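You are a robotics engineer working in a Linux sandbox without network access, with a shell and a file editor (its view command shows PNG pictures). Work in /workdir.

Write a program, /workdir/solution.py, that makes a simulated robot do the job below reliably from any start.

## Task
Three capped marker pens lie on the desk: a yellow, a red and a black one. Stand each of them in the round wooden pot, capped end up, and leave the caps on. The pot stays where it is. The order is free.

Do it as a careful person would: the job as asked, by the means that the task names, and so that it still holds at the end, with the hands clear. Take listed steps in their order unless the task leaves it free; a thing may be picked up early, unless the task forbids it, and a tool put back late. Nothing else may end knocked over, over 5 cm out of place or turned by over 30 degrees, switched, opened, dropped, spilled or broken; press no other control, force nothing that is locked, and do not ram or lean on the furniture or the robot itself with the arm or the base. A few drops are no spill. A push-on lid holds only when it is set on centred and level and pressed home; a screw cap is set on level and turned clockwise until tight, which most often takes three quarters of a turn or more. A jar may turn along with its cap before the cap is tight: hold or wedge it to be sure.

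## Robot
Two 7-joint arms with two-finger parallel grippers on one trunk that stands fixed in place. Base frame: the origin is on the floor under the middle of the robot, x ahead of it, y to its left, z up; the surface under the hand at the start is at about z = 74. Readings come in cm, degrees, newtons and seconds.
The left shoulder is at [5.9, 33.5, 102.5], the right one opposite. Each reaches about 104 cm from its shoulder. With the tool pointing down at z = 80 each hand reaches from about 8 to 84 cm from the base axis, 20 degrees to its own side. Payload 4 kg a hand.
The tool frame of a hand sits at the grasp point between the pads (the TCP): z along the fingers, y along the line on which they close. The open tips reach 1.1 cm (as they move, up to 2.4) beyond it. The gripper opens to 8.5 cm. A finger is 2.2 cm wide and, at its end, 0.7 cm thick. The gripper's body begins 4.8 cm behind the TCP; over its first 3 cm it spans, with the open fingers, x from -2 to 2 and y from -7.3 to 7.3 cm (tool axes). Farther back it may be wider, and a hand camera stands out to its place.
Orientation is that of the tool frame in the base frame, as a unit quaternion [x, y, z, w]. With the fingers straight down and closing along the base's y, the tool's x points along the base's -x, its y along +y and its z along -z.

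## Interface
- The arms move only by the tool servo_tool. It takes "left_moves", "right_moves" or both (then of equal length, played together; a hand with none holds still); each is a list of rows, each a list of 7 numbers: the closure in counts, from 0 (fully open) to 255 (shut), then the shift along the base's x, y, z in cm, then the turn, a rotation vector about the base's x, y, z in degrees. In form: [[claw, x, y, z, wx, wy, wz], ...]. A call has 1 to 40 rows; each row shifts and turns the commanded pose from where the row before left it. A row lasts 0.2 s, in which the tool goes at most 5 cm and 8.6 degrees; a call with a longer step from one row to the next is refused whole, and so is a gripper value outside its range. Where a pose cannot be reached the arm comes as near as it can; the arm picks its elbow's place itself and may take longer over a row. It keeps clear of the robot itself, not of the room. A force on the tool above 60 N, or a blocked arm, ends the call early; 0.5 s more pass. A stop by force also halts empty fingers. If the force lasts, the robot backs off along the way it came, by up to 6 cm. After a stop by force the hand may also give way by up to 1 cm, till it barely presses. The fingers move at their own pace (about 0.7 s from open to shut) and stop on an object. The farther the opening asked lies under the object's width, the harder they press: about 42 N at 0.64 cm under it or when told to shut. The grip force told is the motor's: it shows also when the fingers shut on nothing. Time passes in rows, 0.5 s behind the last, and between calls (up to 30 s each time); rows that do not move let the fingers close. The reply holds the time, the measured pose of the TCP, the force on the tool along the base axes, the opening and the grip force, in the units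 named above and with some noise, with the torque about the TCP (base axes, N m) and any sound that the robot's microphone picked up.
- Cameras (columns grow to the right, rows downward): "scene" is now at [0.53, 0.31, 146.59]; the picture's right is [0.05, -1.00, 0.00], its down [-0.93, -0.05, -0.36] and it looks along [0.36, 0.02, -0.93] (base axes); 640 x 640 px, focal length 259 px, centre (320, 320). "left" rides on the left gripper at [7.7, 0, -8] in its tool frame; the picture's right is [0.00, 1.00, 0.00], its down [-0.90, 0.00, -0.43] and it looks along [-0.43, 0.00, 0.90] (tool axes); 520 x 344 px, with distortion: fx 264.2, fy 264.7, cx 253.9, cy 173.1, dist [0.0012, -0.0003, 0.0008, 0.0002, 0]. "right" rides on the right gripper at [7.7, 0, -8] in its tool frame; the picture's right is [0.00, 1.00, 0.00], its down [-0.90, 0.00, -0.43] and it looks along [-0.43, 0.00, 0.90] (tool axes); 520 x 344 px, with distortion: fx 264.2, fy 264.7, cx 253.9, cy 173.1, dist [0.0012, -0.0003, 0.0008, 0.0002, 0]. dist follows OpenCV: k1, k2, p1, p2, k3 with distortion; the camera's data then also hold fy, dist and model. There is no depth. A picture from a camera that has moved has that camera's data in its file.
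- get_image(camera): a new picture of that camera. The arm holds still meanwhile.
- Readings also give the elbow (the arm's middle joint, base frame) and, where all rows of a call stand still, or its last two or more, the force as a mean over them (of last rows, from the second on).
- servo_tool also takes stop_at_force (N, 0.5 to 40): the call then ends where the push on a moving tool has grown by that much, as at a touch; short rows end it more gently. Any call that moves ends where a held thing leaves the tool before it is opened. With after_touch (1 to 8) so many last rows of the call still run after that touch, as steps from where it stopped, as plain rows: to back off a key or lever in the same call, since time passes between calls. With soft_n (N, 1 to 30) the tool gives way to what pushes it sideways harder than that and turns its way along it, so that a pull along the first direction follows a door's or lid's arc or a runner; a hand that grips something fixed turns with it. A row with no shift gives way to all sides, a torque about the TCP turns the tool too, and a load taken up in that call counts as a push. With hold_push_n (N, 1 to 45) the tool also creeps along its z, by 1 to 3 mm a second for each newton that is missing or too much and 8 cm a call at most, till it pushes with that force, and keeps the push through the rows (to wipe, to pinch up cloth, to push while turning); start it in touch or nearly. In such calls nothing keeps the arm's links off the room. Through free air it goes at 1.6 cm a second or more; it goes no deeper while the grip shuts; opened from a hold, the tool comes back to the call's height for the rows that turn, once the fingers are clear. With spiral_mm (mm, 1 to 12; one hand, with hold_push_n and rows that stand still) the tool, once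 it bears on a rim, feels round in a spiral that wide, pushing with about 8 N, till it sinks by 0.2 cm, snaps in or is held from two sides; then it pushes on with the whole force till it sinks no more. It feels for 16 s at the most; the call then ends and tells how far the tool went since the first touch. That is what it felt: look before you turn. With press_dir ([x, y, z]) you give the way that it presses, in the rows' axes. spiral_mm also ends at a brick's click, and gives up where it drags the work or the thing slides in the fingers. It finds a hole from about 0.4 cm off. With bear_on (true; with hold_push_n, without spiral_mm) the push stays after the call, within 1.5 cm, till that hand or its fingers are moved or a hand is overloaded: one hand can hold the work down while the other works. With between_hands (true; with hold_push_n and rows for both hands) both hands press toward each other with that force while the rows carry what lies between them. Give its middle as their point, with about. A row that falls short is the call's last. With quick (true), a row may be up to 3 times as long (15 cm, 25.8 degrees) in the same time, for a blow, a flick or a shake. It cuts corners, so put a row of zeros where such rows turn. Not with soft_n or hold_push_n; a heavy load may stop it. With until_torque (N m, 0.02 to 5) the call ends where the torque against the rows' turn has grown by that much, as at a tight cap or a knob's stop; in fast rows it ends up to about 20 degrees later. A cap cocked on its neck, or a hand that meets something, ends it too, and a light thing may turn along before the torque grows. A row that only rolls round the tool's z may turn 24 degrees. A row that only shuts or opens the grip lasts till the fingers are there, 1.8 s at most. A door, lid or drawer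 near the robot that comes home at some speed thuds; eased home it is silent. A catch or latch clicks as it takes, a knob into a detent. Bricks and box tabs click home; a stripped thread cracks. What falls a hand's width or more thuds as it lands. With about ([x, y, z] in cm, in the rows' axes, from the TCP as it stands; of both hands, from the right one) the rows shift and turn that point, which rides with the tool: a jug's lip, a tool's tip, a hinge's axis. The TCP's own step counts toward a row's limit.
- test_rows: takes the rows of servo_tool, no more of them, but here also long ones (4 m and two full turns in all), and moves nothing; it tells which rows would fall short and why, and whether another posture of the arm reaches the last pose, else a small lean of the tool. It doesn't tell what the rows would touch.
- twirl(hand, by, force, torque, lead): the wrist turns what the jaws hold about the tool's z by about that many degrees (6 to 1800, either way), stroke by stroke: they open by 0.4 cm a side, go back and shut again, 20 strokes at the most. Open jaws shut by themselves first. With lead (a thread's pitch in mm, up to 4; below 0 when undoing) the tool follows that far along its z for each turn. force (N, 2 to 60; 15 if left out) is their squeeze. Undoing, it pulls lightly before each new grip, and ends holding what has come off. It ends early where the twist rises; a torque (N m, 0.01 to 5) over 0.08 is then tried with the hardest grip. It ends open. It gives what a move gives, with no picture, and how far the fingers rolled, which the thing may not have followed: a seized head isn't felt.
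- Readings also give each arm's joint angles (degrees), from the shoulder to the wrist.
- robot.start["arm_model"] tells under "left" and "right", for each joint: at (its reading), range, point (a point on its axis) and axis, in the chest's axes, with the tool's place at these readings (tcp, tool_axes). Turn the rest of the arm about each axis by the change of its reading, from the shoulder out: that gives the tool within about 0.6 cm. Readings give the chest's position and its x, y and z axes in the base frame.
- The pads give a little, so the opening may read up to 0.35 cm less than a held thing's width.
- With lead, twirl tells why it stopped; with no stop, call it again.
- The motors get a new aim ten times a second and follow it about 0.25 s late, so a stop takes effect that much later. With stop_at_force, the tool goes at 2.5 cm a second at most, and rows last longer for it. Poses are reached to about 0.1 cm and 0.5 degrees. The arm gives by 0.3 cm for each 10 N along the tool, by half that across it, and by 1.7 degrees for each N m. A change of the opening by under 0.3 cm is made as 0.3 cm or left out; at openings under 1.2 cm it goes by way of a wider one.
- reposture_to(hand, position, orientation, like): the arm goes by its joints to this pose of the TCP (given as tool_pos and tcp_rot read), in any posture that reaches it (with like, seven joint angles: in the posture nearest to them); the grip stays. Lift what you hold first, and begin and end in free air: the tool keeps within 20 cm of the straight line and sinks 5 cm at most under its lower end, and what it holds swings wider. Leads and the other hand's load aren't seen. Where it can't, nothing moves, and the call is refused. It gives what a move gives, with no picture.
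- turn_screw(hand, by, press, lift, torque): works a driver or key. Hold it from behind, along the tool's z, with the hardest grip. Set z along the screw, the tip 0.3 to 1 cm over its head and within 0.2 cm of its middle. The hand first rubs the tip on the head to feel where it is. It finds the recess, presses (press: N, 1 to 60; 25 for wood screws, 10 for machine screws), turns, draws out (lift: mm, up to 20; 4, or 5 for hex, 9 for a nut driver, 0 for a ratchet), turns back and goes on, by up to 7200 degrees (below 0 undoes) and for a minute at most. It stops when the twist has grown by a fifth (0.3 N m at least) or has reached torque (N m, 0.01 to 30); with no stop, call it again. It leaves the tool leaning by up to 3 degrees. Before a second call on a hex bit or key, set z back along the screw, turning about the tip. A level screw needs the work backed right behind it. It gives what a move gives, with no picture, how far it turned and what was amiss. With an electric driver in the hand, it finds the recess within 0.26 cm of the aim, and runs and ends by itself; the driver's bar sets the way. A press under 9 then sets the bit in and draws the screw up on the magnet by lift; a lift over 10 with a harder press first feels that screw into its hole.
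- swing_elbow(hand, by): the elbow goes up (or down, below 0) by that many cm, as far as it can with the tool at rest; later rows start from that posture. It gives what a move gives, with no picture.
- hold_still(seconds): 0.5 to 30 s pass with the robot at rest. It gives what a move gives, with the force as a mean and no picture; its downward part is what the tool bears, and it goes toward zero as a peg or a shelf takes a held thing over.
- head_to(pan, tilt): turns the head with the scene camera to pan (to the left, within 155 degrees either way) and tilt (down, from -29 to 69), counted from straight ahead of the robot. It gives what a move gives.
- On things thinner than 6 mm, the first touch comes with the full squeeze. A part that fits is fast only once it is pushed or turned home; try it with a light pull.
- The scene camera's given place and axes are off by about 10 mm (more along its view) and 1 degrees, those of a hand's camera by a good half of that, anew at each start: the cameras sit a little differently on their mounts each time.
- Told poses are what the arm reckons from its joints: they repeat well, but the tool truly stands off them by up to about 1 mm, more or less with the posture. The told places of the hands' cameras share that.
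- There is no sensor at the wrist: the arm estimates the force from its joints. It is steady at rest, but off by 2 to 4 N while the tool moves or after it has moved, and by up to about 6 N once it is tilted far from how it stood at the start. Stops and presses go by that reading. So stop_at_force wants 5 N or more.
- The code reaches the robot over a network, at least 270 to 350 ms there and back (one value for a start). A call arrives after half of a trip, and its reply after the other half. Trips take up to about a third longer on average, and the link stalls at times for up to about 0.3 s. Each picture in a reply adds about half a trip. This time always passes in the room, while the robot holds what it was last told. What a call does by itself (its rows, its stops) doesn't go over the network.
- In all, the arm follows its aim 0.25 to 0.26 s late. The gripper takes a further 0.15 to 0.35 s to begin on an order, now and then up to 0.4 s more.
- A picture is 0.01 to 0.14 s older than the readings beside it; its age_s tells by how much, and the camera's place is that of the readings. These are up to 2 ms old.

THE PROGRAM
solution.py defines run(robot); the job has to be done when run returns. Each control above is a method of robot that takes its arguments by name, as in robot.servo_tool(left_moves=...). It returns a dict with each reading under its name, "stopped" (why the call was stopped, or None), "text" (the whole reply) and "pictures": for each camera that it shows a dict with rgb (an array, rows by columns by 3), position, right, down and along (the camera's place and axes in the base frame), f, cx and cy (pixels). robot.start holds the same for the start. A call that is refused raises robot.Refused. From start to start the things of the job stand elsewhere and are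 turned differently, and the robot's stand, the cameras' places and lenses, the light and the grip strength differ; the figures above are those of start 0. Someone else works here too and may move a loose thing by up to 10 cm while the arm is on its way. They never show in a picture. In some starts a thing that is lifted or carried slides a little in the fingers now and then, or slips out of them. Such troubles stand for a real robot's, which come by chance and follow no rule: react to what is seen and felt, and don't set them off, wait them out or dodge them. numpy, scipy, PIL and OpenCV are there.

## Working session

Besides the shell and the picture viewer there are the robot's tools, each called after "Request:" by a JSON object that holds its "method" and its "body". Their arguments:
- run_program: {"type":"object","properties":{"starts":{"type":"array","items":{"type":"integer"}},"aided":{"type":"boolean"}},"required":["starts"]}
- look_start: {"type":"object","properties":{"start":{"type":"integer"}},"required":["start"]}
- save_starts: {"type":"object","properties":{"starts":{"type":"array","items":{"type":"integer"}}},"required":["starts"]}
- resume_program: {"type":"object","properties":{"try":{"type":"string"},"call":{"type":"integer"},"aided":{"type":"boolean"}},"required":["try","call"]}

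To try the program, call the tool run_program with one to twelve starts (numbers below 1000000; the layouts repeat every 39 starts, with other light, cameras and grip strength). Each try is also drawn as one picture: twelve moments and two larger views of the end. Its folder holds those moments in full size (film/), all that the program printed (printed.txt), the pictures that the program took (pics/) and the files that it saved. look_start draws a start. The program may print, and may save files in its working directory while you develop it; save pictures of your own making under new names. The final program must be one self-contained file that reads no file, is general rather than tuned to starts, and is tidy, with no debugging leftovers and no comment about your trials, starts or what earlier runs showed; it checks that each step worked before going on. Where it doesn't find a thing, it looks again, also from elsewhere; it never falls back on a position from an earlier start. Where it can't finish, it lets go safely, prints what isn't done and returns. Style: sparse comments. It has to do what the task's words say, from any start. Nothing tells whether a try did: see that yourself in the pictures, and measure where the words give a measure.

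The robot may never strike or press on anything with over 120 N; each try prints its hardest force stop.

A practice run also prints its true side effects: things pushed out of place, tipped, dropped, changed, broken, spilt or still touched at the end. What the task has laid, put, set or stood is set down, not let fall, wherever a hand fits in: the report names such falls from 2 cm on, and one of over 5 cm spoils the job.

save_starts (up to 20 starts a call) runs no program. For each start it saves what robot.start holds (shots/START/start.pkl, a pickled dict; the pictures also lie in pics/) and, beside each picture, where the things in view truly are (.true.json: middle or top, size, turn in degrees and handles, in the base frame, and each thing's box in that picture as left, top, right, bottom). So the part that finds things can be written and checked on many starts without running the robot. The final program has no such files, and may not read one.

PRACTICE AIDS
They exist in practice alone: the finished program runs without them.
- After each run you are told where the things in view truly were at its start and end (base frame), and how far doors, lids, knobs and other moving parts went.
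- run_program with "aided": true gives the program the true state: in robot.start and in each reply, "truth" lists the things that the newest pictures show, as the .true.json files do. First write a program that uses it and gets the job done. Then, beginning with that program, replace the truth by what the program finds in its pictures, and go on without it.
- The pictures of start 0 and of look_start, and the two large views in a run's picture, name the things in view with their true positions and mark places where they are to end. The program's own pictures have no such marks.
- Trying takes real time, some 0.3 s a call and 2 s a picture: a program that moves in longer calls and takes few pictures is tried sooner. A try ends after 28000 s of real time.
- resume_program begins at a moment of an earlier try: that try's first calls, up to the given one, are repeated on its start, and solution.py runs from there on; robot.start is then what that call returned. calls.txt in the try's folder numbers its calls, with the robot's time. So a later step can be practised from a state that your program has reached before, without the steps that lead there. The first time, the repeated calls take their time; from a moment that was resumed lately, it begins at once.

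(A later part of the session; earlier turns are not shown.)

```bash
        pos, rot = stand.pose(arm.held, world.pot)
        arm.travel(pos + UP * entry_height(world), rot)
        return stand if self.check_pot() else None

    def best_stand(self, arm):
        for stand in plan_stands(self.world, arm, arm.held):
            return stand
        raise Trouble(f"the {arm.side} hand has no room at the pot")

    def put_in(self, arm, stand):
        """Lower the pen until it rests on the pot's floor and let go; if it meets anything else, draw it out."""
        pos, rot = stand.pose(arm.held, self.world.pot)
        above = pos + UP * entry_height(self.world)
        self.pot_looked_into = False
        arm.glide(above, rot)
        blocked = arm.lower(pos + UP * 2.2, rot, 0.5, 7)
        if blocked or not arm.lower(pos - UP * 0.7, rot, 0.15, 5, expected=pos[2] + 0.4):
            self.world.failures[arm.held.colour, stand.toward, stand.side] += 1
            arm.glide(above, rot)
            return False
        pen, arm.held = arm.held.from_frame(*arm.pose), None
        arm.fingers(RELEASE_GAP)
        self.world.potted[pen.colour] = pen
        arm.glide(arm.pose[0] - rot[:, 2] * 4 + UP * 2, step=1.0)
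        arm.glide(arm.pose[0] + UP * 5)
        return True

    def put_back(self, arm):
        """Lay the held pen on a clear part of the desk."""
        grip, pen = self.taken
        places = [place for _, place in clear_places(self.world, pen, arm)[:200]
                  if np.isfinite(grip_cost(self.world, grip, place, 1.0))]
        for place in places[:3] + [pen]:
            pos, rot = grip.pose(place, self.world)
            try:
                arm.travel(pos + UP * 3, rot)
            except NoWay:
                continue
            return self.lay(grip, place)

    def recover(self):
        """Leave both hands empty and above the things on the desk."""
        self.pot_looked_into = False
        for arm in self.arms:
            if arm.held is not None:
                arm.glide(arm.pose[0] + UP * 2)
                self.put_back(arm)
            if arm.held is None:
                arm.fingers(max(arm.gap_asked, APPROACH_GAP))
                arm.rise(POT_TOP + 10)

    def finish(self):
        """Work until all pens are seen standing in the pot, or the tries are used up."""
        troubled = False
        for _ in range(24):
            try:
                if troubled:
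                    self.recover()
                self.take_stock()
                if len(self.world.potted) == len(COLOURS):
                    break
                self.advance()
                troubled = False
            except Trouble as trouble:
                print(f"{trouble}; looking again")
                troubled = True
                if self.surveys > 4:
                    break


def run(robot):
    job = Job(robot)
    job.finish()
    try:
        job.recover()
        for arm in job.arms:
            arm.park()
    except Trouble as trouble:
        print(f"the hands could not be parked: {trouble}")
    missing = [colour for colour in COLOURS if colour not in job.world.potted]
    print(f"not done: not seen standing in the pot: {', '.join(missing)}" if missing else "all three pens stand in the pot")
E
python3 - <<'E'
def edit(fn,*pairs):
    s=open('/workdir/src/'+fn).read()
    for a,b in pairs:
        assert s.count(a)==1,(fn,a,s.count(a))
        s=s.replace(a,b)
    open('/workdir/src/'+fn,'w').write(s)
edit('a_head.py',('''from a fresh look at the desk."""
''','''from a fresh look at the desk."""


class NoWay(Trouble):
    """An arm cannot get to a pose."""


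class Refusal(Trouble):
    """The robot has refused a call."""
'''),('''PIXEL_OFFSET = 0.5
''','''PIXEL_OFFSET = 0.5
HEAD = (0.0, 58.0)
OPEN_GAP, GAP_PER_COUNT = 8.68, 0.0344
'''))
edit('c_world.py',('''        self.potted = {}
''','''        self.potted = {}
        self.failures = Counter()
'''))
edit('d_view.py',('def hide(self, spheres):','def hide(self, margin):'),('in spheres:','in self.body + [0, 0, 0, margin]:'))
E
sed -i 's/v.hide(v.body+\[0,0,0,0.8\])/v.hide(0.8)/; s/v.hide(v.body)/v.hide(0)/' data.py
cat > dbg.py <<'E'


import pickle as _pickle, builtins as _b, time as _time
np.set_printoptions(precision=2,suppress=True,linewidth=220)
_LOG=open('log.txt','w',buffering=1); _SHOTS=[]; _J=[]
def _log(*a): _b.print('%6.1f'%(_J[0].link.state['time_s'] if _J else 0),*a,file=_LOG)
def print(*a): _log('PRINT',*a); _b.print(*a)
def _fmt(x):
    if isinstance(x,Pen): return f'Pen({x.colour} mid={x.middle} b={bearing(x.axis):.0f} up={np.degrees(np.arcsin(x.axis[2])):.0f} cap={x.cap_seen})'
    if isinstance(x,Grip): return f'Grip({x.arm.side} {x.hold} {x.slant} {x.flip} c={x.cost:.1f})'
    if isinstance(x,Stand): return f'Stand({x.toward:.0f} {x.side:.0f} c={x.cost:.1f})'
    if isinstance(x,View): return f'V{getattr(x,"n","")}'
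    if isinstance(x,Arm): return x.side
    if isinstance(x,(list,tuple)): return '['+', '.join(map(_fmt,x[:4]))+']'
    if isinstance(x,(float,np.floating)): return '%.2f'%x
    if isinstance(x,(Job,World,Eyes,dict)): return ''
    if isinstance(x,np.ndarray) and x.size>7: return '..'
    return str(x)
def _trace(owner,name,args=True,result=True):
    f=owner[name] if isinstance(owner,dict) else getattr(owner,name)
    def g(*a,**k):
        if not result: _log(name,*map(_fmt,a))
        t=_time.process_time(); r=f(*a,**k); t=_time.process_time()-t
        if result: _log('  ',name,*(map(_fmt,a) if args else []),'->',_fmt(r),'cpu %.1f'%t if t>2 else '')
        return r
    owner.__setitem__(name,g) if isinstance(owner,dict) else setattr(owner,name,g)
for _n in('spot_pot','fit_pot','measure_pen','spot_potted','cap_step'): _trace(globals(),_n)
for _n in('calibrate','plan_shift','pot_unmoved'): _trace(globals(),_n,args=False)
_held=spot_held
def spot_held(views,held,*a):
    r=_held(views,held,*a); _log('   held',views[0].n,'like %.2f'%likeness(views,[held.from_frame(*a[:2])],a[2])[0],'same' if r is held else f'CHANGED {r.tail-held.tail}'); return r
for _n in('pick','lay','put_in','put_back','recover','map_desk'): _trace(Job,_n,result=False)
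_trace(Arm,'lower',args=False)
_call=Link.call
def _c(self,name,**k):
    try: r=_call(self,name,**k)
    except Refusal as e: _log('   REFUSED',name,str(e)[:90]); raise
    if name=='test_rows' and 'fall short' in r['text']: _log('   short',r['text'][:160].replace('\n',' '))
    heard=[l for l in r.get('text','').split('\n') if 'sound' in l or 'heard' in l]
    if r.get('stopped') or heard: _log('   !',name,str(r.get('stopped'))[:75],heard,[a.pose[0] for a in _J[0].arms if a.pose[0][2]<105],[a.reading('contact_force') for a in _J[0].arms if a.pose[0][2]<105])
    if name=='get_image':
        p=dict(r['pictures'][k['camera']]); p['cam']=k['camera']; p['tag']=''; p['mount']=_J[0].eyes.mounts.get(k['camera'])
        p['state']={k:v for k,v in self.state.items() if k not in('pictures','text','arm_model')}; _SHOTS.append(p)
    return r
Link.call=_c
_view=Eyes.view
def _v(self,camera):
    v=_view(self,camera); v.n=len(_SHOTS)-1; return v
Eyes.view=_v
_init=Job.__init__
def _i(self,robot): _init(self,robot); _J.append(self)
Job.__init__=_i
_run=run
def run(robot):
    try: _run(robot)
    finally:
        _log('END',_fmt(list(_J[0].world.potted.values())),_J[0].world.pot)
        _pickle.dump(_SHOTS,open('shots.pkl','wb'))
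E
cat > build.sh <<'E'
#!/bin/sh
cd /workdir
if [ "$1" = final ]; then cat src/[a-y]_*.py > solution.py; else cat src/[a-y]_*.py dbg.py $1 > solution.py; fi
python3 -m pyflakes solution.py 2>/dev/null; python3 -m py_compile solution.py
E
chmod +x build.sh; ./build.sh
cat > t5.py <<'E'
exec(open('/workdir/data.py').read())
class R: start=START
for s in RUNS9:
    V=surveyed(s); pot,pens,off,T=truth_of(s)
    j=Job(R); w=j.world; w.pot=pot; w.set_clutter(*map_clutter(V[:9],pot)); w.lying=dict(pens); t=time.time()
    print(s,'front',w.front,end=' ')
    for c,pen in pens.items():
        sc=stand_costs(w,j.arms,c); g=plan_cap_grips(w,pen,sc)
        if c=='yellow': print('stand',np.array([v for k,v in sc.items() if k[0].side=='right']),end=' ')
        print('|',c[0],(g[0].arm.side[0],g[0].slant,round(float(g[0].cost),1)) if g else None,end=' ')
        if not g or g[0].cost>8:
            cost,g,pl=plan_shift(w,pen,j.arms,sc); print('shift',round(float(cost),1),g and (g.arm.side[0],g.hold,g.slant,(pl.middle-pen.middle)[:2],round(bearing(pl.axis))),end=' ')
    print('%.1fs'%(time.time()-t))
E
python3 t5.py
```

```text
39 front 23.5 stand [0.   0.34 0.34 1.17] | y None shift 0.7 ('r', 7, 90, array([4., 8.]), -75) | r ('r', 62, 1.5) | b None shift inf None 2.4s
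41 front 33.0 stand [0.   0.34 0.34 1.17] | y ('r', 55, 0.1) | r ('r', 62, 0.3) | b ('r', 55, 0.0) 0.8s
43 front 28.5 stand [0.   0.34 0.34 1.17] | y ('r', 55, 0.2) | r ('r', 62, 0.6) | b None shift 4.1 ('r', 7, 72, array([ 4., 10.]), -90) 1.4s
44 front 33.0 stand [0.   0.34 0.34 1.17] | y None shift 0.6 ('r', 7, 90, array([-2.,  8.]), -90) | r ('r', 62, 0.6) | b ('r', 55, 0.3) 1.2s
46 front 28.5 stand [0.   0.34 0.34 1.17] | y None shift 0.7 ('r', 7, 90, array([2., 4.]), -135) | r ('r', 62, 0.5) | b ('r', 48, 1.6) 1.3s
48 front 33.0 stand [0.   0.34 0.37 1.17] | y None shift 0.9 ('r', 7, 90, array([-2., 10.]), -90) | r ('r', 62, 0.3) | b ('r', 55, 0.0) 1.2s
49 front 28.5 stand [0.   0.34 0.34 1.17] | y None shift 0.6 ('r', 7, 90, array([0., 6.]), -105) | r ('r', 55, 0.4) | b ('r', 48, 0.7) 1.2s
53 front 28.5 stand [0.   0.34 0.34 1.17] | y None shift 1.0 ('r', 7, 90, array([2., 8.]), -135) | r ('r', 55, 0.1) | b None shift 4.1 ('r', 7, 72, array([ 4., 10.]), -90) 1.8s
58 front 28.5 stand [0.   0.34 0.34 1.17] | y None shift 1.0 ('r', 7, 90, array([2., 8.]), -135) | r ('r', 62, 0.8) | b ('r', 48, 1.6) 1.3s
64 front 28.5 stand [0.   0.34 0.34 1.17] | y None shift 1.0 ('r', 7, 90, array([2., 8.]), -135) | r ('r', 68, 1.4) | b ('r', 48, 1.6) 1.2s
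70 front 23.5 stand [0.   0.34 0.34 1.21] | y None shift 1.0 ('r', 7, 90, array([2., 8.]), -135) | r ('r', 62, 1.5) | b None shift 7.7 ('r', 4.5, 72, array([ 4., 20.]), -75) 3.1s
75 front 28.0 stand [0.   0.34 0.34 1.17] | y None shift 1.0 ('r', 7, 90, array([0., 4.]), -135) | r ('r', 62, 0.7) | b ('r', 48, 1.6) 1.1s
```

Request:
{"method": "run_program", "body": {"starts": [78,100,122]}}

```text
start 78: the program ran to its end; ended at 280 s after 113 calls; force stops 0; side effects: none; picture: runs/010_start78/film.png
truly, at the start (base frame, cm): marker pen middle [35.0, 15.9, 74.7], turned 0.0 degrees; pen pot top [36.0, -1.1, 75.2], turned 80.0 degrees; marker pen middle [35.8, -15.5, 74.7], turned -1.0 degrees; marker pen middle [25.9, -20.6, 74.7], turned 0.0 degrees; tablet power button middle [59.2, 23.7, 94.1], slid to -0.0 (shut 0.0, open 0.1); computer mouse middle [42.4, -34.1, 76.5], turned -150.0 degrees; toy elephant middle [70.4, -18.4, 84.7], turned -70.0 degrees; audio interface monitor knob middle [66.1, -21.0, 78.2], turned to 135.0 degrees (shut 0.0, open 270.0); near screen middle [71.7, -23.5, 113.6], turned -103.0 degrees; mouse mat middle [38.4, -32.6, 74.1], turned -4.0 degrees; three-way outlet splitter middle [60.2, -51.9, 75.4], turned 8.0 degrees; tablet computer middle [55.7, 12.7, 84.1], turned -89.0 degrees; audio interface phantom switch middle [65.6, -13.5, 78.0], turned to -0.0 degrees (shut 0.0, open 50.0); marker cap middle [35.7, -21.4, 74.8], turned -1.0 degrees; audio interface middle [73.5, -15.0, 77.5], turned -90.0 degrees; interface lead middle [60.8, -10.3, 74.5]
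truly, at the end (base frame, cm): marker pen middle [34.3, 1.1, 81.3], turned -180.0 degrees; pen pot top [36.0, -1.1, 75.2], turned 80.0 degrees; marker pen middle [38.6, -2.0, 81.2], turned -124.0 degrees; marker pen middle [25.9, -20.6, 74.7], turned 0.0 degrees; headphones middle [39.1, 51.5, 78.6], turned -160.0 degrees; tablet power button middle [59.2, 23.7, 94.1], slid to -0.0 (shut 0.0, open 0.1); little desk lamp middle [59.8, 61.0, 101.7], turned 0.0 degrees; computer mouse middle [42.4, -34.1, 76.5], turned -150.0 degrees; mug middle [57.8, 43.2, 80.8], turned -55.0 degrees; far screen middle [71.2, 31.7, 113.6], turned -74.0 degrees; mouse mat middle [38.4, -32.6, 74.1], turned -4.0 degrees; near screen middle [71.7, -23.5, 113.6], turned -103.0 degrees; marker cap middle [25.9, -26.5, 74.8], turned 0.0 degrees; three-way outlet splitter middle [60.2, -51.9, 75.4], turned 8.0 degrees; tablet computer middle [55.7, 12.7, 84.1], turned -89.0 degrees; marker cap middle [39.8, -3.2, 86.9], turned -124.0 degrees
truly, parts that move: tablet power button slides from 0 (shut) to 1 (open) mm: -0 at the start, -0 to -0 on the way, -0 at the end; audio interface monitor knob turns from 0 (shut) to 270 (open) degrees: 135 at the start, 135 to 135 on the way, 135 at the end; audio interface phantom switch turns from 0 (shut) to 50 (open) degrees: -0 at the start, -0 to -0 on the way, -0 at the end; audio interface gain knob turns from 0 (shut) to 270 (open) degrees: 0 at the start, 0 to 0 on the way, 0 at the end
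all three pens stand in the pot

start 100: the program ran to its end; ended at 545 s after 239 calls; force stops 0; side effects: none; picture: runs/010_start100/film.png
truly, at the start (base frame, cm): marker pen middle [35.0, 10.9, 74.7], turned 0.0 degrees; pen pot top [43.0, 0.0, 75.2], turned 0.0 degrees; marker pen middle [35.8, -20.5, 74.7], turned -1.0 degrees; marker pen middle [25.9, -25.6, 74.7], turned 0.0 degrees; tablet power button middle [59.2, 18.7, 94.1], slid to -0.0 (shut 0.0, open 0.1); tablet computer middle [55.7, 7.7, 84.1], turned -89.0 degrees; burl pen pot middle [43.0, 0.0, 79.1], turned 0.0 degrees; near screen middle [71.7, -28.5, 113.6], turned -103.0 degrees; computer mouse middle [42.4, -39.1, 76.5], turned -150.0 degrees; marker cap middle [35.0, 5.0, 74.8], turned 0.0 degrees; mouse mat middle [38.4, -37.6, 74.1], turned -4.0 degrees; marker cap middle [35.7, -26.4, 74.8], turned -1.0 degrees; far screen middle [71.2, 26.7, 113.6], turned -74.0 degrees; marker cap middle [25.9, -31.5, 74.8], turned 0.0 degrees; toy elephant middle [70.4, -23.4, 84.7], turned -70.0 degrees; audio interface monitor knob middle [66.1, -26.0, 78.2], turned to 135.0 degrees (shut 0.0, open 270.0)
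truly, at the end (base frame, cm): marker pen middle [45.0, 1.9, 81.3], turned 126.0 degrees; pen pot top [43.0, 0.0, 75.2], turned 0.0 degrees; marker pen middle [40.6, 1.4, 81.3], turned 128.0 degrees; marker pen middle [44.0, -2.4, 81.2], turned 170.0 degrees; little desk lamp middle [59.8, 56.0, 101.7], turned 0.0 degrees; headphones middle [39.1, 46.5, 78.6], turned -160.0 degrees; computer mouse middle [42.4, -39.1, 76.5], turned -150.0 degrees; tablet power button middle [59.2, 18.7, 94.1], slid to -0.0 (shut 0.0, open 0.1); mug middle [57.8, 38.2, 80.8], turned -55.0 degrees; mouse mat middle [38.4, -37.6, 74.1], turned -4.0 degrees; near screen middle [71.7, -28.5, 113.6], turned -103.0 degrees; far screen middle [71.2, 26.7, 113.6], turned -74.0 degrees; three-way outlet splitter middle [60.2, -56.9, 75.4], turned 8.0 degrees; toy elephant middle [70.4, -23.4, 84.7], turned -70.0 degrees; marker cap middle [44.5, -4.1, 86.9], turned 170.0 degrees; audio interface monitor knob middle [66.1, -26.0, 78.2], turned to 135.0 degrees (shut 0.0, open 270.0)
truly, parts that move: tablet power button slides from 0 (shut) to 1 (open) mm: -0 at the start, -0 to -0 on the way, -0 at the end; audio interface monitor knob turns from 0 (shut) to 270 (open) degrees: 135 at the start, 135 to 135 on the way, 135 at the end; audio interface gain knob turns from 0 (shut) to 270 (open) degrees: 0 at the start, 0 to 0 on the way, 0 at the end; audio interface phantom switch turns from 0 (shut) to 50 (open) degrees: -0 at the start, -0 to -0 on the way, -0 at the end
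the red pen does not go into the pot; looking again
all three pens stand in the pot

start 122: the program ran to its end; ended at 269 s after 124 calls; force stops 0; side effects: none; picture: runs/010_start122/film.png
truly, at the start (base frame, cm): marker pen middle [45.0, 15.9, 74.7], turned 0.0 degrees; marker pen middle [45.8, -15.5, 74.7], turned -1.0 degrees; marker pen middle [35.9, -20.6, 74.7], turned 0.0 degrees; marker cap middle [45.7, -21.4, 74.8], turned -1.0 degrees; computer mouse middle [52.4, -34.1, 76.5], turned -150.0 degrees; marker cap middle [45.0, 10.0, 74.8], turned 0.0 degrees; mouse mat middle [48.4, -32.6, 74.1], turned -4.0 degrees; marker cap middle [35.9, -26.5, 74.8], turned 0.0 degrees; tablet computer middle [65.7, 12.7, 84.1], turned -89.0 degrees; near screen middle [81.7, -23.5, 113.6], turned -103.0 degrees; burl pen pot middle [51.2, 0.0, 79.1], turned -3.0 degrees; toy elephant middle [80.4, -18.4, 84.7], turned -70.0 degrees; audio interface monitor knob middle [76.1, -21.0, 78.2], turned to 135.0 degrees (shut 0.0, open 270.0); audio interface phantom switch middle [75.6, -13.5, 78.0], turned to -0.0 degrees (shut 0.0, open 50.0); interface lead middle [70.8, -10.3, 74.5]; audio interface gain knob middle [76.1, -9.0, 78.2], turned to 0.0 degrees (shut 0.0, open 270.0)
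truly, at the end (base frame, cm): marker pen middle [53.9, -0.2, 81.3], turned 118.0 degrees; marker pen middle [48.8, 1.3, 81.3], turned 127.0 degrees; marker pen middle [35.9, -20.6, 74.7], turned 0.0 degrees; headphones middle [49.1, 51.5, 78.6], turned -160.0 degrees; computer mouse middle [52.4, -34.1, 76.5], turned -150.0 degrees; marker cap middle [35.9, -26.5, 74.8], turned 0.0 degrees; mouse mat middle [48.4, -32.6, 74.1], turned -4.0 degrees; little desk lamp middle [69.8, 61.0, 101.7], turned 0.0 degrees; mug middle [67.8, 43.2, 80.8], turned -55.0 degrees; far screen middle [81.2, 31.7, 113.6], turned -74.0 degrees
truly, parts that move: audio interface monitor knob turns from 0 (shut) to 270 (open) degrees: 135 at the start, 135 to 135 on the way, 135 at the end; audio interface phantom switch turns from 0 (shut) to 50 (open) degrees: -0 at the start, -0 to -0 on the way, -0 at the end; audio interface gain knob turns from 0 (shut) to 270 (open) degrees: 0 at the start, 0 to 0 on the way, 0 at the end
all three pens stand in the pot
```

```bash
cd /workdir && grep -v 'pot_unmoved -> True' runs/010_start122/log.txt | cut -c1-210; echo; grep -v 'pot_unmoved -> True' runs/010_start100/log.txt | grep -v cap_step | cut -c1-200 | sed -n 8,62p
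```

```text
   0.0 map_desk 
  49.3    calibrate -> [-0.03  0.28 -0.79  0.07  0.26 -0.13] 
  49.3    calibrate -> [ 0.38 -1.66 -2.21 -0.23 -0.49 -1.12] 
  49.3    fit_pot [V8] [50.5  0.  79.5] -> [51.2 -0.  74. ] 
  49.3    spot_pot [V8] -> [51.2 -0.  74. ] 
  61.8    fit_pot [V9] [51.2 -0.  74. ] -> [51.1 -0.1 74. ] 
  61.8    spot_potted [V9, V10] black [51.1 -0.1 74. ] -> Pen(black mid=[50.71 -1.66 82.32] b=-104 up=82 cap=True) 
  61.8    spot_potted [V9, V10] red [51.1 -0.1 74. ] -> None 
  61.8    spot_potted [V9, V10] yellow [51.1 -0.1 74. ] -> None 
  68.2    cap_step V11 Pen(red mid=[ 45.87 -16.55  74.75] b=89 up=0 cap=True) [51.1 -0.1 74. ] -> -0.21 
  68.2    measure_pen V11 Pen(red mid=[ 46.   -16.25  74.75] b=88 up=0 cap=True) [51.1 -0.1 74. ] -> Pen(red mid=[ 45.87 -16.55  74.75] b=-91 up=-0 cap=True) 
  75.5    cap_step V12 Pen(yellow mid=[45.04 14.89 74.75] b=90 up=0 cap=True) [51.1 -0.1 74. ] -> -0.20 
  75.5    measure_pen V12 Pen(yellow mid=[45.   15.25 74.75] b=92 up=0 cap=True) [51.1 -0.1 74. ] -> Pen(yellow mid=[45.04 14.89 74.75] b=-90 up=-0 cap=True) 
  75.5 pick  Grip(right 11.8 68 False c=2.1) Pen(red mid=[ 45.87 -16.55  74.75] b=-91 up=-0 cap=True)
  85.8    cap_step V14 Pen(red mid=[ 45.79 -16.56  74.75] b=-91 up=-0 cap=True) [51.1 -0.1 74. ] -> 0.21 
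  85.8    measure_pen V14 Pen(red mid=[ 45.87 -16.55  74.75] b=-91 up=-0 cap=True) [51.1 -0.1 74. ] -> Pen(red mid=[ 45.79 -16.56  74.75] b=-91 up=-0 cap=True) 
  89.6    lower -> False 
  91.5    lower -> False 
 107.8    held 15 like 0.24 same
 112.6 put_in  right Stand(15 135 c=0.4)
 120.8    lower -> False 
 125.2    ! servo_tool stopped in row 18 (right hand): the force on the tool changed by as much as [] [array([47.24,  1.38, 87.62])] [array([ 3. , -1. ,  3.3])]
 125.2    lower -> True 
 143.7    fit_pot [V17] [51.1 -0.1 74. ] -> [51.1 -0.  74. ] 
 143.7    spot_potted [V17, V18] black [51.1 -0.  74. ] -> Pen(black mid=[50.71 -1.56 82.32] b=-104 up=82 cap=True) 
 143.7    spot_potted [V17, V18] red [51.1 -0.  74. ] -> Pen(red mid=[48.56  1.17 82.17] b=155 up=75 cap=True) 
 143.7    spot_potted [V17, V18] yellow [51.1 -0.  74. ] -> None 
 150.9    plan_shift -> [2.80, Grip(right 7 90 False c=0.0), Pen(yellow mid=[39.04 18.89 74.75] b=-90 up=0 cap=True)] 
 150.9 pick  Grip(right 7 90 False c=0.0) Pen(yellow mid=[45.04 14.89 74.75] b=-90 up=-0 cap=True)
 164.5    cap_step V21 Pen(yellow mid=[45.02 14.69 74.75] b=-90 up=-0 cap=True) [51.1 -0.  74. ] -> 0.17 
 164.5    measure_pen V21 Pen(yellow mid=[45.04 14.89 74.75] b=-90 up=-0 cap=True) [51.1 -0.  74. ] -> Pen(yellow mid=[45.02 14.69 74.75] b=-90 up=-0 cap=True) 
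 168.2    lower -> False 
 169.8    lower -> False 
 172.7 lay  Grip(right 7 90 False c=0.0) Pen(yellow mid=[39.04 18.89 74.75] b=-90 up=0 cap=True)
 176.4    lower -> False 
 188.1 pick  Grip(right 11.8 48 False c=1.5) Pen(yellow mid=[39.04 18.89 74.75] b=-90 up=0 cap=True)
 198.2    cap_step V24 Pen(yellow mid=[38.99 19.28 74.75] b=-90 up=-0 cap=True) [51.1 -0.  74. ] -> 0.20 
 198.2    measure_pen V24 Pen(yellow mid=[39.04 18.89 74.75] b=-90 up=0 cap=True) [51.1 -0.  74. ] -> Pen(yellow mid=[38.99 19.28 74.75] b=-90 up=-0 cap=True) 
 202.1    lower -> False 
 203.9    lower -> False 
 224.4    held 25 like 0.14 same
 232.3 put_in  right Stand(30 -10 c=1.2)
 240.6    lower -> False 
 244.9    ! servo_tool stopped in row 17 (right hand): the force on the tool changed by as much as [] [array([52.3 , -1.44, 88.05])] [array([0.4, 0.8, 0.5])]
 244.9    lower -> True 
 258.0    fit_pot [V27] [51.1 -0.  74. ] -> [51. -0. 74.] 
 258.0    spot_potted [V27, V28] black [51. -0. 74.] -> Pen(black mid=[50.8  -1.56 82.33] b=-97 up=82 cap=True) 
 258.0    spot_potted [V27, V28] red [51. -0. 74.] -> Pen(red mid=[48.46  1.17 82.17] b=155 up=75 cap=True) 
 258.0    spot_potted [V27, V28] yellow [51. -0. 74.] -> Pen(yellow mid=[54.12 -0.   82.11] b=0 up=73 cap=True) 
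 266.2 recover 
 268.3 PRINT all three pens stand in the pot
 268.3 END [Pen(black mid=[50.8  -1.56 82.33] b=-97 up=82 cap=True), Pen(red mid=[48.46  1.17 82.17] b=155 up=75 cap=True), Pen(yellow mid=[54.12 -0.   82.11] b=0 up=73 cap=True)] [51. -0. 74.]

  67.0    spot_potted [V9, V10] red [42.85  0.1  74.  ] -> None 
  67.0    spot_potted [V9, V10] yellow [42.85  0.1  74.  ] -> None 
  75.7    measure_pen V11 Pen(black mid=[ 25.75 -26.    74.75] b=88 up=0 cap=True) [42.85  0.1  74.  ] -> Pen(black mid=[ 25.87 -26.54  74.75] b=-90 up=-0 cap=True) 
  81.3    measure_pen V12 Pen(red mid=[ 35.75 -21.5   74.75] b=88 up=0 cap=True) [42.85  0.1  74.  ] -> Pen(red mid=[ 35.74 -21.5   74.75] b=-91 up=-0 cap=True) 
  88.9    measure_pen V13 Pen(yellow mid=[34.75 10.25 74.75] b=92 up=0 cap=True) [42.85  0.1  74.  ] -> Pen(yellow mid=[34.9   9.99 74.75] b=-90 up=-0 cap=True) 
  88.9 pick  Grip(right 11.8 55 False c=0.6) Pen(red mid=[ 35.74 -21.5   74.75] b=-91 up=-0 cap=True)
  99.6    measure_pen V15 Pen(red mid=[ 35.74 -21.5   74.75] b=-91 up=-0 cap=True) [42.85  0.1  74.  ] -> Pen(red mid=[ 35.81 -21.44  74.75] b=-91 up=-0 cap=True) 
 103.4    lower -> False 
 105.2    lower -> False 
 117.3    held 16 like 0.59 CHANGED [ 1.23 -0.    0.86]
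 135.3 put_in  right Stand(15 15 c=0.1)
 141.8    lower -> False 
 146.7    lower -> False 
 168.4    held 18 like 0.67 same
 173.6 put_in  right Stand(75 75 c=0.1)
 180.0    lower -> False 
 185.1    lower -> False 
 193.2    held 20 like 0.48 CHANGED [ 0.09 -0.    0.72]
 199.3 put_in  right Stand(90 110 c=0.3)
 205.7    lower -> False 
 210.6    lower -> False 
 229.8    held 22 like 0.00 same
 235.2 put_in  right Stand(30 30 c=0.3)
 241.6    lower -> False 
 246.5    lower -> False 
 248.9 PRINT the red pen does not go into the pot; looking again
 248.9 recover 
 250.0 put_back  right
 260.8 lay  Grip(right 11.8 55 False c=0.6) Pen(red mid=[ 33.81 -19.44  74.75] b=-91 up=0 cap=True)
 264.0    lower -> False 
 276.6    fit_pot [V24] [42.85  0.1  74.  ] -> [42.85  0.1  74.  ] 
 276.6    spot_potted [V24, V25] black [42.85  0.1  74.  ] -> Pen(black mid=[42.65 -1.46 82.33] b=-97 up=82 cap=True) 
 276.6    spot_potted [V24, V25] red [42.85  0.1  74.  ] -> None 
 276.6    spot_potted [V24, V25] yellow [42.85  0.1  74.  ] -> None 
 284.2 pick  Grip(right 11.8 48 False c=1.5) Pen(red mid=[ 33.81 -19.44  74.75] b=-91 up=0 cap=True)
 291.8    measure_pen V28 Pen(red mid=[ 33.81 -19.44  74.75] b=-91 up=0 cap=True) [42.85  0.1  74.  ] -> Pen(red mid=[ 33.75 -19.3   74.75] b=-91 up=-0 cap=True) 
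 295.7    lower -> False 
 297.4    lower -> False 
 313.4    held 29 like 0.00 same
 319.6 put_in  right Stand(15 135 c=0.2)
 328.1    lower -> False 
 332.6    ! servo_tool stopped in row 18 (right hand): the force on the tool changed by as much as [] [array([39.04,  1.46, 87.62])] [array([-0.2,  0.3,  4.6])]
 332.6    lower -> True 
 347.7    fit_pot [V31] [42.85  0.1  74.  ] -> [42.95  0.1  74.  ] 
 347.7    spot_potted [V31, V32] black [42.95  0.1  74.  ] -> None 
 347.7    spot_potted [V31, V32] red [42.95  0.1  74.  ] -> Pen(red mid=[40.02  1.47 82.09] b=155 up=73 cap=True) 
 347.7    spot_potted [V31, V32] yellow [42.95  0.1  74.  ] -> None 
 361.4    measure_pen V34 Pen(black mid=[ 25.75 -26.    74.75] b=88 up=0 cap=True) [42.95  0.1  74.  ] -> Pen(black mid=[ 25.89 -26.53  74.75] b=-90 up=-0 cap=True) 
 361.4 pick  Grip(right 11.8 48 False c=1.9) Pen(black mid=[ 25.89 -26.53  74.75] b=-90 up=-0 cap=True)
 370.5    measure_pen V36 Pen(black mid=[ 25.89 -26.53  74.75] b=-90 up=-0 cap=True) [42.95  0.1  74.  ] -> Pen(black mid=[ 25.9  -26.44  74.75] b=-90 up=-0 cap=True) 
 374.5    lower -> False 
 376.6    lower -> False 
 389.2    held 37 like 0.59 same
 394.2 put_in  right Stand(75 -45 c=0.1)
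 402.4    lower -> False 
```

```bash
cd /workdir && cat build.sh && wc -l src/*.py && cat src/a_head.py src/b_arm.py src/c_world.py
```

```text
#!/bin/sh
cd /workdir
if [ "$1" = final ]; then cat src/[a-y]_*.py > solution.py; else cat src/[a-y]_*.py dbg.py $1 > solution.py; fi
python3 -m pyflakes solution.py 2>/dev/null; python3 -m py_compile solution.py
   88 src/a_head.py
   74 src/b_arm.py
  101 src/c_world.py
  114 src/d_view.py
  230 src/e_find.py
  201 src/f_plan.py
  185 src/g_move.py
   68 src/h_eyes.py
  244 src/i_job.py
 1305 total
"""Stand the three capped marker pens in the wooden pot, capped end up.

Lengths are in cm and angles in degrees, in the robot's base frame unless named otherwise.
"""
import warnings
from collections import Counter
from dataclasses import dataclass
from functools import cached_property
from itertools import combinations, product

import cv2
import numpy as np
from scipy import ndimage
from scipy.optimize import least_squares
from scipy.spatial.transform import Rotation

warnings.filterwarnings("ignore", message="Gimbal lock")

PIXEL_OFFSET = 0.5
HEAD = (0.0, 58.0)
OPEN_GAP, GAP_PER_COUNT = 8.68, 0.0344
DESK = 74.0
UP = np.array([0.0, 0.0, 1.0])

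COLOURS = ("black", "red", "yellow")
PEN_LENGTH, CAP_LENGTH = 14.0, 4.0
BODY_RADIUS, CAP_RADIUS = 0.67, 0.8
PEN_Z = DESK + 0.75

POT_FLOOR, POT_TOP = DESK + 1.2, DESK + 10.3
POT_BELLY, POT_RIM = 6.7, 5.6


def unit(v):
    v = np.asarray(v, float)
    return v / np.linalg.norm(v, axis=-1, keepdims=True)


def heading(angle):
    return np.array([np.cos(np.radians(angle)), np.sin(np.radians(angle)), 0.0])


def bearing(v):
    return np.degrees(np.arctan2(v[1], v[0]))


def wrap(angle):
    return (angle + 180.0) % 360.0 - 180.0


def ramp(value, nought, one):
    return np.clip((value - nought) / (one - nought), 0, 1)


def turn(vector):
    return Rotation.from_rotvec(vector, degrees=True).as_matrix()


def turn_between(start, end):
    return Rotation.from_matrix(end @ start.T).as_rotvec(degrees=True)


def attitude(lean, toward, roll=0.0):
    """Tool axes with the fingers leaning from straight down toward a bearing; unrolled, the camera is underneath."""
    down = np.diag([-1.0, 1.0, -1.0])
    return turn(UP * toward) @ turn([0.0, -lean, 0.0]) @ down @ turn(UP * roll)


def level_grid(low, high, cell, z=DESK):
    """Points of a level rectangle, rows along x and columns along y."""
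    x, y = np.meshgrid(np.arange(low[0], high[0], cell), np.arange(low[1], high[1], cell), indexing="ij")
    return np.stack([x, y, np.full_like(x, z)], axis=-1)


CELL, TALLEST, OPEN_DEPTH = 0.5, 21.0, 39.0
GRID = level_grid((10.0, -65.0), (76.0, 65.0), CELL)


class Trouble(Exception):
    """A step did not work out; the job goes on from a fresh look at the desk."""


class NoWay(Trouble):
    """An arm cannot get to a pose."""


class Refusal(Trouble):
    """The robot has refused a call."""


class Kinematics:
    """One arm's geometry, from the model that the robot reports."""

    def __init__(self, start, side):
        model = start["arm_model"][side]
        origin, axes = np.array(start["chest position"]), np.array(start["chest axes"])
        self.at = np.array(model["at"])
        self.low, self.high = np.array(model["range"]).T
        self.points = origin + np.array(model["point"]) @ axes
        self.axes = unit(np.array(model["axis"]) @ axes)
        self.tcp = origin + np.array(model["tcp"]) @ axes
        self.rot = Rotation.from_matrix((np.array(model["tool_axes"]) @ axes).T).as_matrix()
        self.outward = np.sign(self.points[1, 1])
        tcp, self.rot_zero, points, axes = self.forward(np.zeros(7))
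        self.signs = np.sign(axes.sum(axis=1))
        self.shoulder = points[1]
        self.upper, self.fore, self.hand = np.diff([*points[1::2, 2], tcp[2]])

    def forward(self, joints):
        """TCP, tool axes, and each joint's place and axis."""
        steps = turn(self.axes * (joints - self.at)[:, None])
        rot, shift, points, axes = np.eye(3), np.zeros(3), [], []
        for step, point, axis in zip(steps, self.points, self.axes):
            points.append(rot @ point + shift)
            axes.append(rot @ axis)
            rot = rot @ step
            shift = points[-1] - rot @ point
        return rot @ self.tcp + shift, rot @ self.rot, np.array(points), np.array(axes)

    def refine(self, joints, pos, rot):
        """The joint angles next to these that reach the pose."""
        for _ in range(40):
            tcp, axes_now, points, axes = self.forward(joints)
            error = np.r_[(pos - tcp) / 30, np.radians(turn_between(axes_now, rot))]
            if np.linalg.norm(error) < 5e-4:
                return joints
            jac = np.vstack([np.cross(axes, tcp - points).T / 30, axes.T])
            step = jac.T @ np.linalg.solve(jac @ jac.T + 1e-3 * np.eye(6), error)
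            joints = joints + np.degrees(step) * min(1.0, 0.25 / np.abs(step).max())
        return None

    def room(self, joints):
        return np.minimum(joints - self.low, self.high - joints).min(axis=-1)

    def postures(self, pos, rot, near=None):
        """(cost, joints) of the elbow-up postures that reach a pose, best first."""
        wrist = pos - self.hand * rot[:, 2]
        span = np.linalg.norm(wrist - self.shoulder)
        if span > self.upper + self.fore - 1.5 or span < 15:
            return []
        line = (wrist - self.shoulder) / span
        along = (span ** 2 + self.upper ** 2 - self.fore ** 2) / (2 * span)
        top = unit(UP - line * line[2])
        side = np.cross(top, line) * self.outward
        swivel = np.arange(-40.0, 61.0, 10.0)
        ring = np.outer(np.cos(np.radians(swivel)), top) + np.outer(np.sin(np.radians(swivel)), side)
        elbow = self.shoulder + along * line + np.sqrt(self.upper ** 2 - along ** 2) * ring
        upper, fore = unit(elbow - self.shoulder), unit(wrist - elbow)
        hinge = unit(np.cross(upper, fore))
        first = np.stack([np.cross(hinge, upper), hinge, upper], axis=2)
        rest = np.stack([np.cross(hinge, fore), hinge, fore], axis=1) @ rot @ self.rot_zero.T
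        joints = self.signs * np.c_[Rotation.from_matrix(first).as_euler("ZYZ", degrees=True),
                                    np.degrees(np.arccos((upper * fore).sum(axis=1))),
                                    Rotation.from_matrix(rest).as_euler("ZYZ", degrees=True)]
        room = self.room(joints)
        cost = (((swivel - 10) / 40) ** 2 + (np.maximum(0, 20 - room) / 12) ** 2
                + (np.maximum(0, 30 - joints[:, 5]) / 12) ** 2 + (np.maximum(0, 20 - joints[:, 1]) / 10) ** 2)
        if near is not None:
            cost += ((joints - near) ** 2).sum(axis=1) / 150 ** 2
        beside = elbow[:, 1] * self.outward
        fine = (room > 5) & (beside < 62) & (np.hypot(elbow[:, 0], elbow[:, 1]) > 22) & (elbow[:, 2] > DESK + 35)
        return [(cost[i], joints[i]) for i in np.argsort(cost) if fine[i]]


@dataclass
class Pen:
    """A pen by its tail end and the unit vector from there to its cap."""
    colour: str
    tail: np.ndarray
    axis: np.ndarray
    cap_seen: bool = True

    def at(self, distance):
        return self.tail + np.multiply.outer(distance, self.axis)

    @property
    def middle(self):
        return self.at(PEN_LENGTH / 2)

    def in_frame(self, pos, rot):
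        return Pen(self.colour, (self.tail - pos) @ rot, self.axis @ rot)

    def from_frame(self, pos, rot):
        return Pen(self.colour, pos + rot @ self.tail, rot @ self.axis)

    def spheres(self):
        return np.c_[self.at(np.linspace(0.7, PEN_LENGTH - 0.7, 10)), np.full(10, CAP_RADIUS)]

    def distance(self, points):
        along = np.clip((points - self.tail) @ self.axis, 0.5, PEN_LENGTH - 0.5)
        return np.linalg.norm(points - self.at(along), axis=-1) - CAP_RADIUS

    def reversed(self):
        return Pen(self.colour, self.at(PEN_LENGTH), -self.axis)

    def apart(self, other):
        ends = np.array([0.0, PEN_LENGTH])
        return np.linalg.norm(self.at(ends) - other.at(ends), axis=1).max()


def lying(colour, middle, angle):
    return Pen(colour, np.r_[middle[:2], PEN_Z] - heading(angle) * PEN_LENGTH / 2, heading(angle))


def hand_spheres(gap):
    """The hand and wrist as spheres (x, y, z, radius) in the tool frame; the first four are the fingertips."""
    half = gap / 2
    sided = [(-0.55, half + 0.5, 1.8, 0.6), (0.55, half + 0.5, 1.8, 0.6), (-0.45, half + 0.6, 0.6, 0.8),
             (0.45, half + 0.6, 0.6, 0.8), (0, half + 1.3, -1.0, 1.4), (0, half + 2.3, -2.6, 1.3),
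             (0, half / 2 + 4.2, -4.5, 1.2), (0, 6.0, -6.4, 1.1), (-0.8, half + 0.8, -4.0, 1.4),
             (0.8, half + 0.8, -4.0, 1.4), (0, 2.4, -7.5, 2.4), (5.7, 3.0, -14.5, 2.2)]
    middle = [(0, 0, -11.8, 4.3), (0, 0, -15.5, 4.2), (0, 0, -20, 4.3), (0, 0, -25, 4.8), (0, 0, -31, 5.8),
              (-4.3, 0, -9.7, 2.3), (8.2, 0, -9.1, 2.1), (5.5, 0, -10.5, 1.5), (5.7, 0, -14.5, 2.2)]
    return np.array([(x, side * y, z, r) for x, y, z, r in sided for side in (-1, 1)] + middle, float)


def carried(spheres, pos, rot):
    return np.c_[pos + spheres[:, :3] @ rot.T, spheres[:, 3]]


def from_cylinder(points, centre, radius, top):
    out = np.linalg.norm(points[..., :2] - centre[:2], axis=-1) - radius
    over = points[..., 2] - top
    return np.minimum(np.maximum(out, over), 0) + np.hypot(np.maximum(out, 0), np.maximum(over, 0))


class World:
    """What is known of the desk: the pot, the pens and a bound on the height of everything else."""

    def __init__(self):
        self.pot = None
        self.lying = {}
        self.potted = {}
        self.failures = Counter()
        self.set_clutter(np.full(GRID.shape[:2], TALLEST), GRID[..., 0] > 22)

    def set_clutter(self, height, bare):
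        self.front = GRID[np.argmax(bare.mean(axis=1) > 0.3), 0, 0]
        solid = height[..., None] > np.arange(CELL, TALLEST + 10, CELL)
        solid[GRID[..., 0] > self.front + OPEN_DEPTH] = True
        self.field = (ndimage.distance_transform_edt(~solid) - ndimage.distance_transform_edt(solid)) * CELL
        self.inside = ndimage.distance_transform_edt(bare) * CELL

    def lookup(self, table, points):
        index = (points - GRID[0, 0] - UP * CELL)[..., :table.ndim] / CELL
        return ndimage.map_coordinates(table, np.moveaxis(index, -1, 0), order=1, mode="nearest")

    def from_pot(self, points):
        if self.pot is None:
            return np.full(points.shape[:-1], 99.0)
        return np.minimum(from_cylinder(points, self.pot, POT_BELLY, DESK + 6.5),
                          from_cylinder(points, self.pot, POT_RIM, POT_TOP))

    def clearance(self, spheres, skip=None, pot=True):
        """The least gap between spheres (last two axes) and all things but the desk and the pen `skip`."""
        points = spheres[..., :3]
        gap = self.lookup(self.field, points)
        if pot:
            gap = np.minimum(gap, self.from_pot(points))
        for pen in (*self.lying.values(), *self.potted.values()):
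            if pen.colour != skip:
                gap = np.minimum(gap, pen.distance(points))
        return (gap - spheres[..., 3]).min(axis=-1)
```

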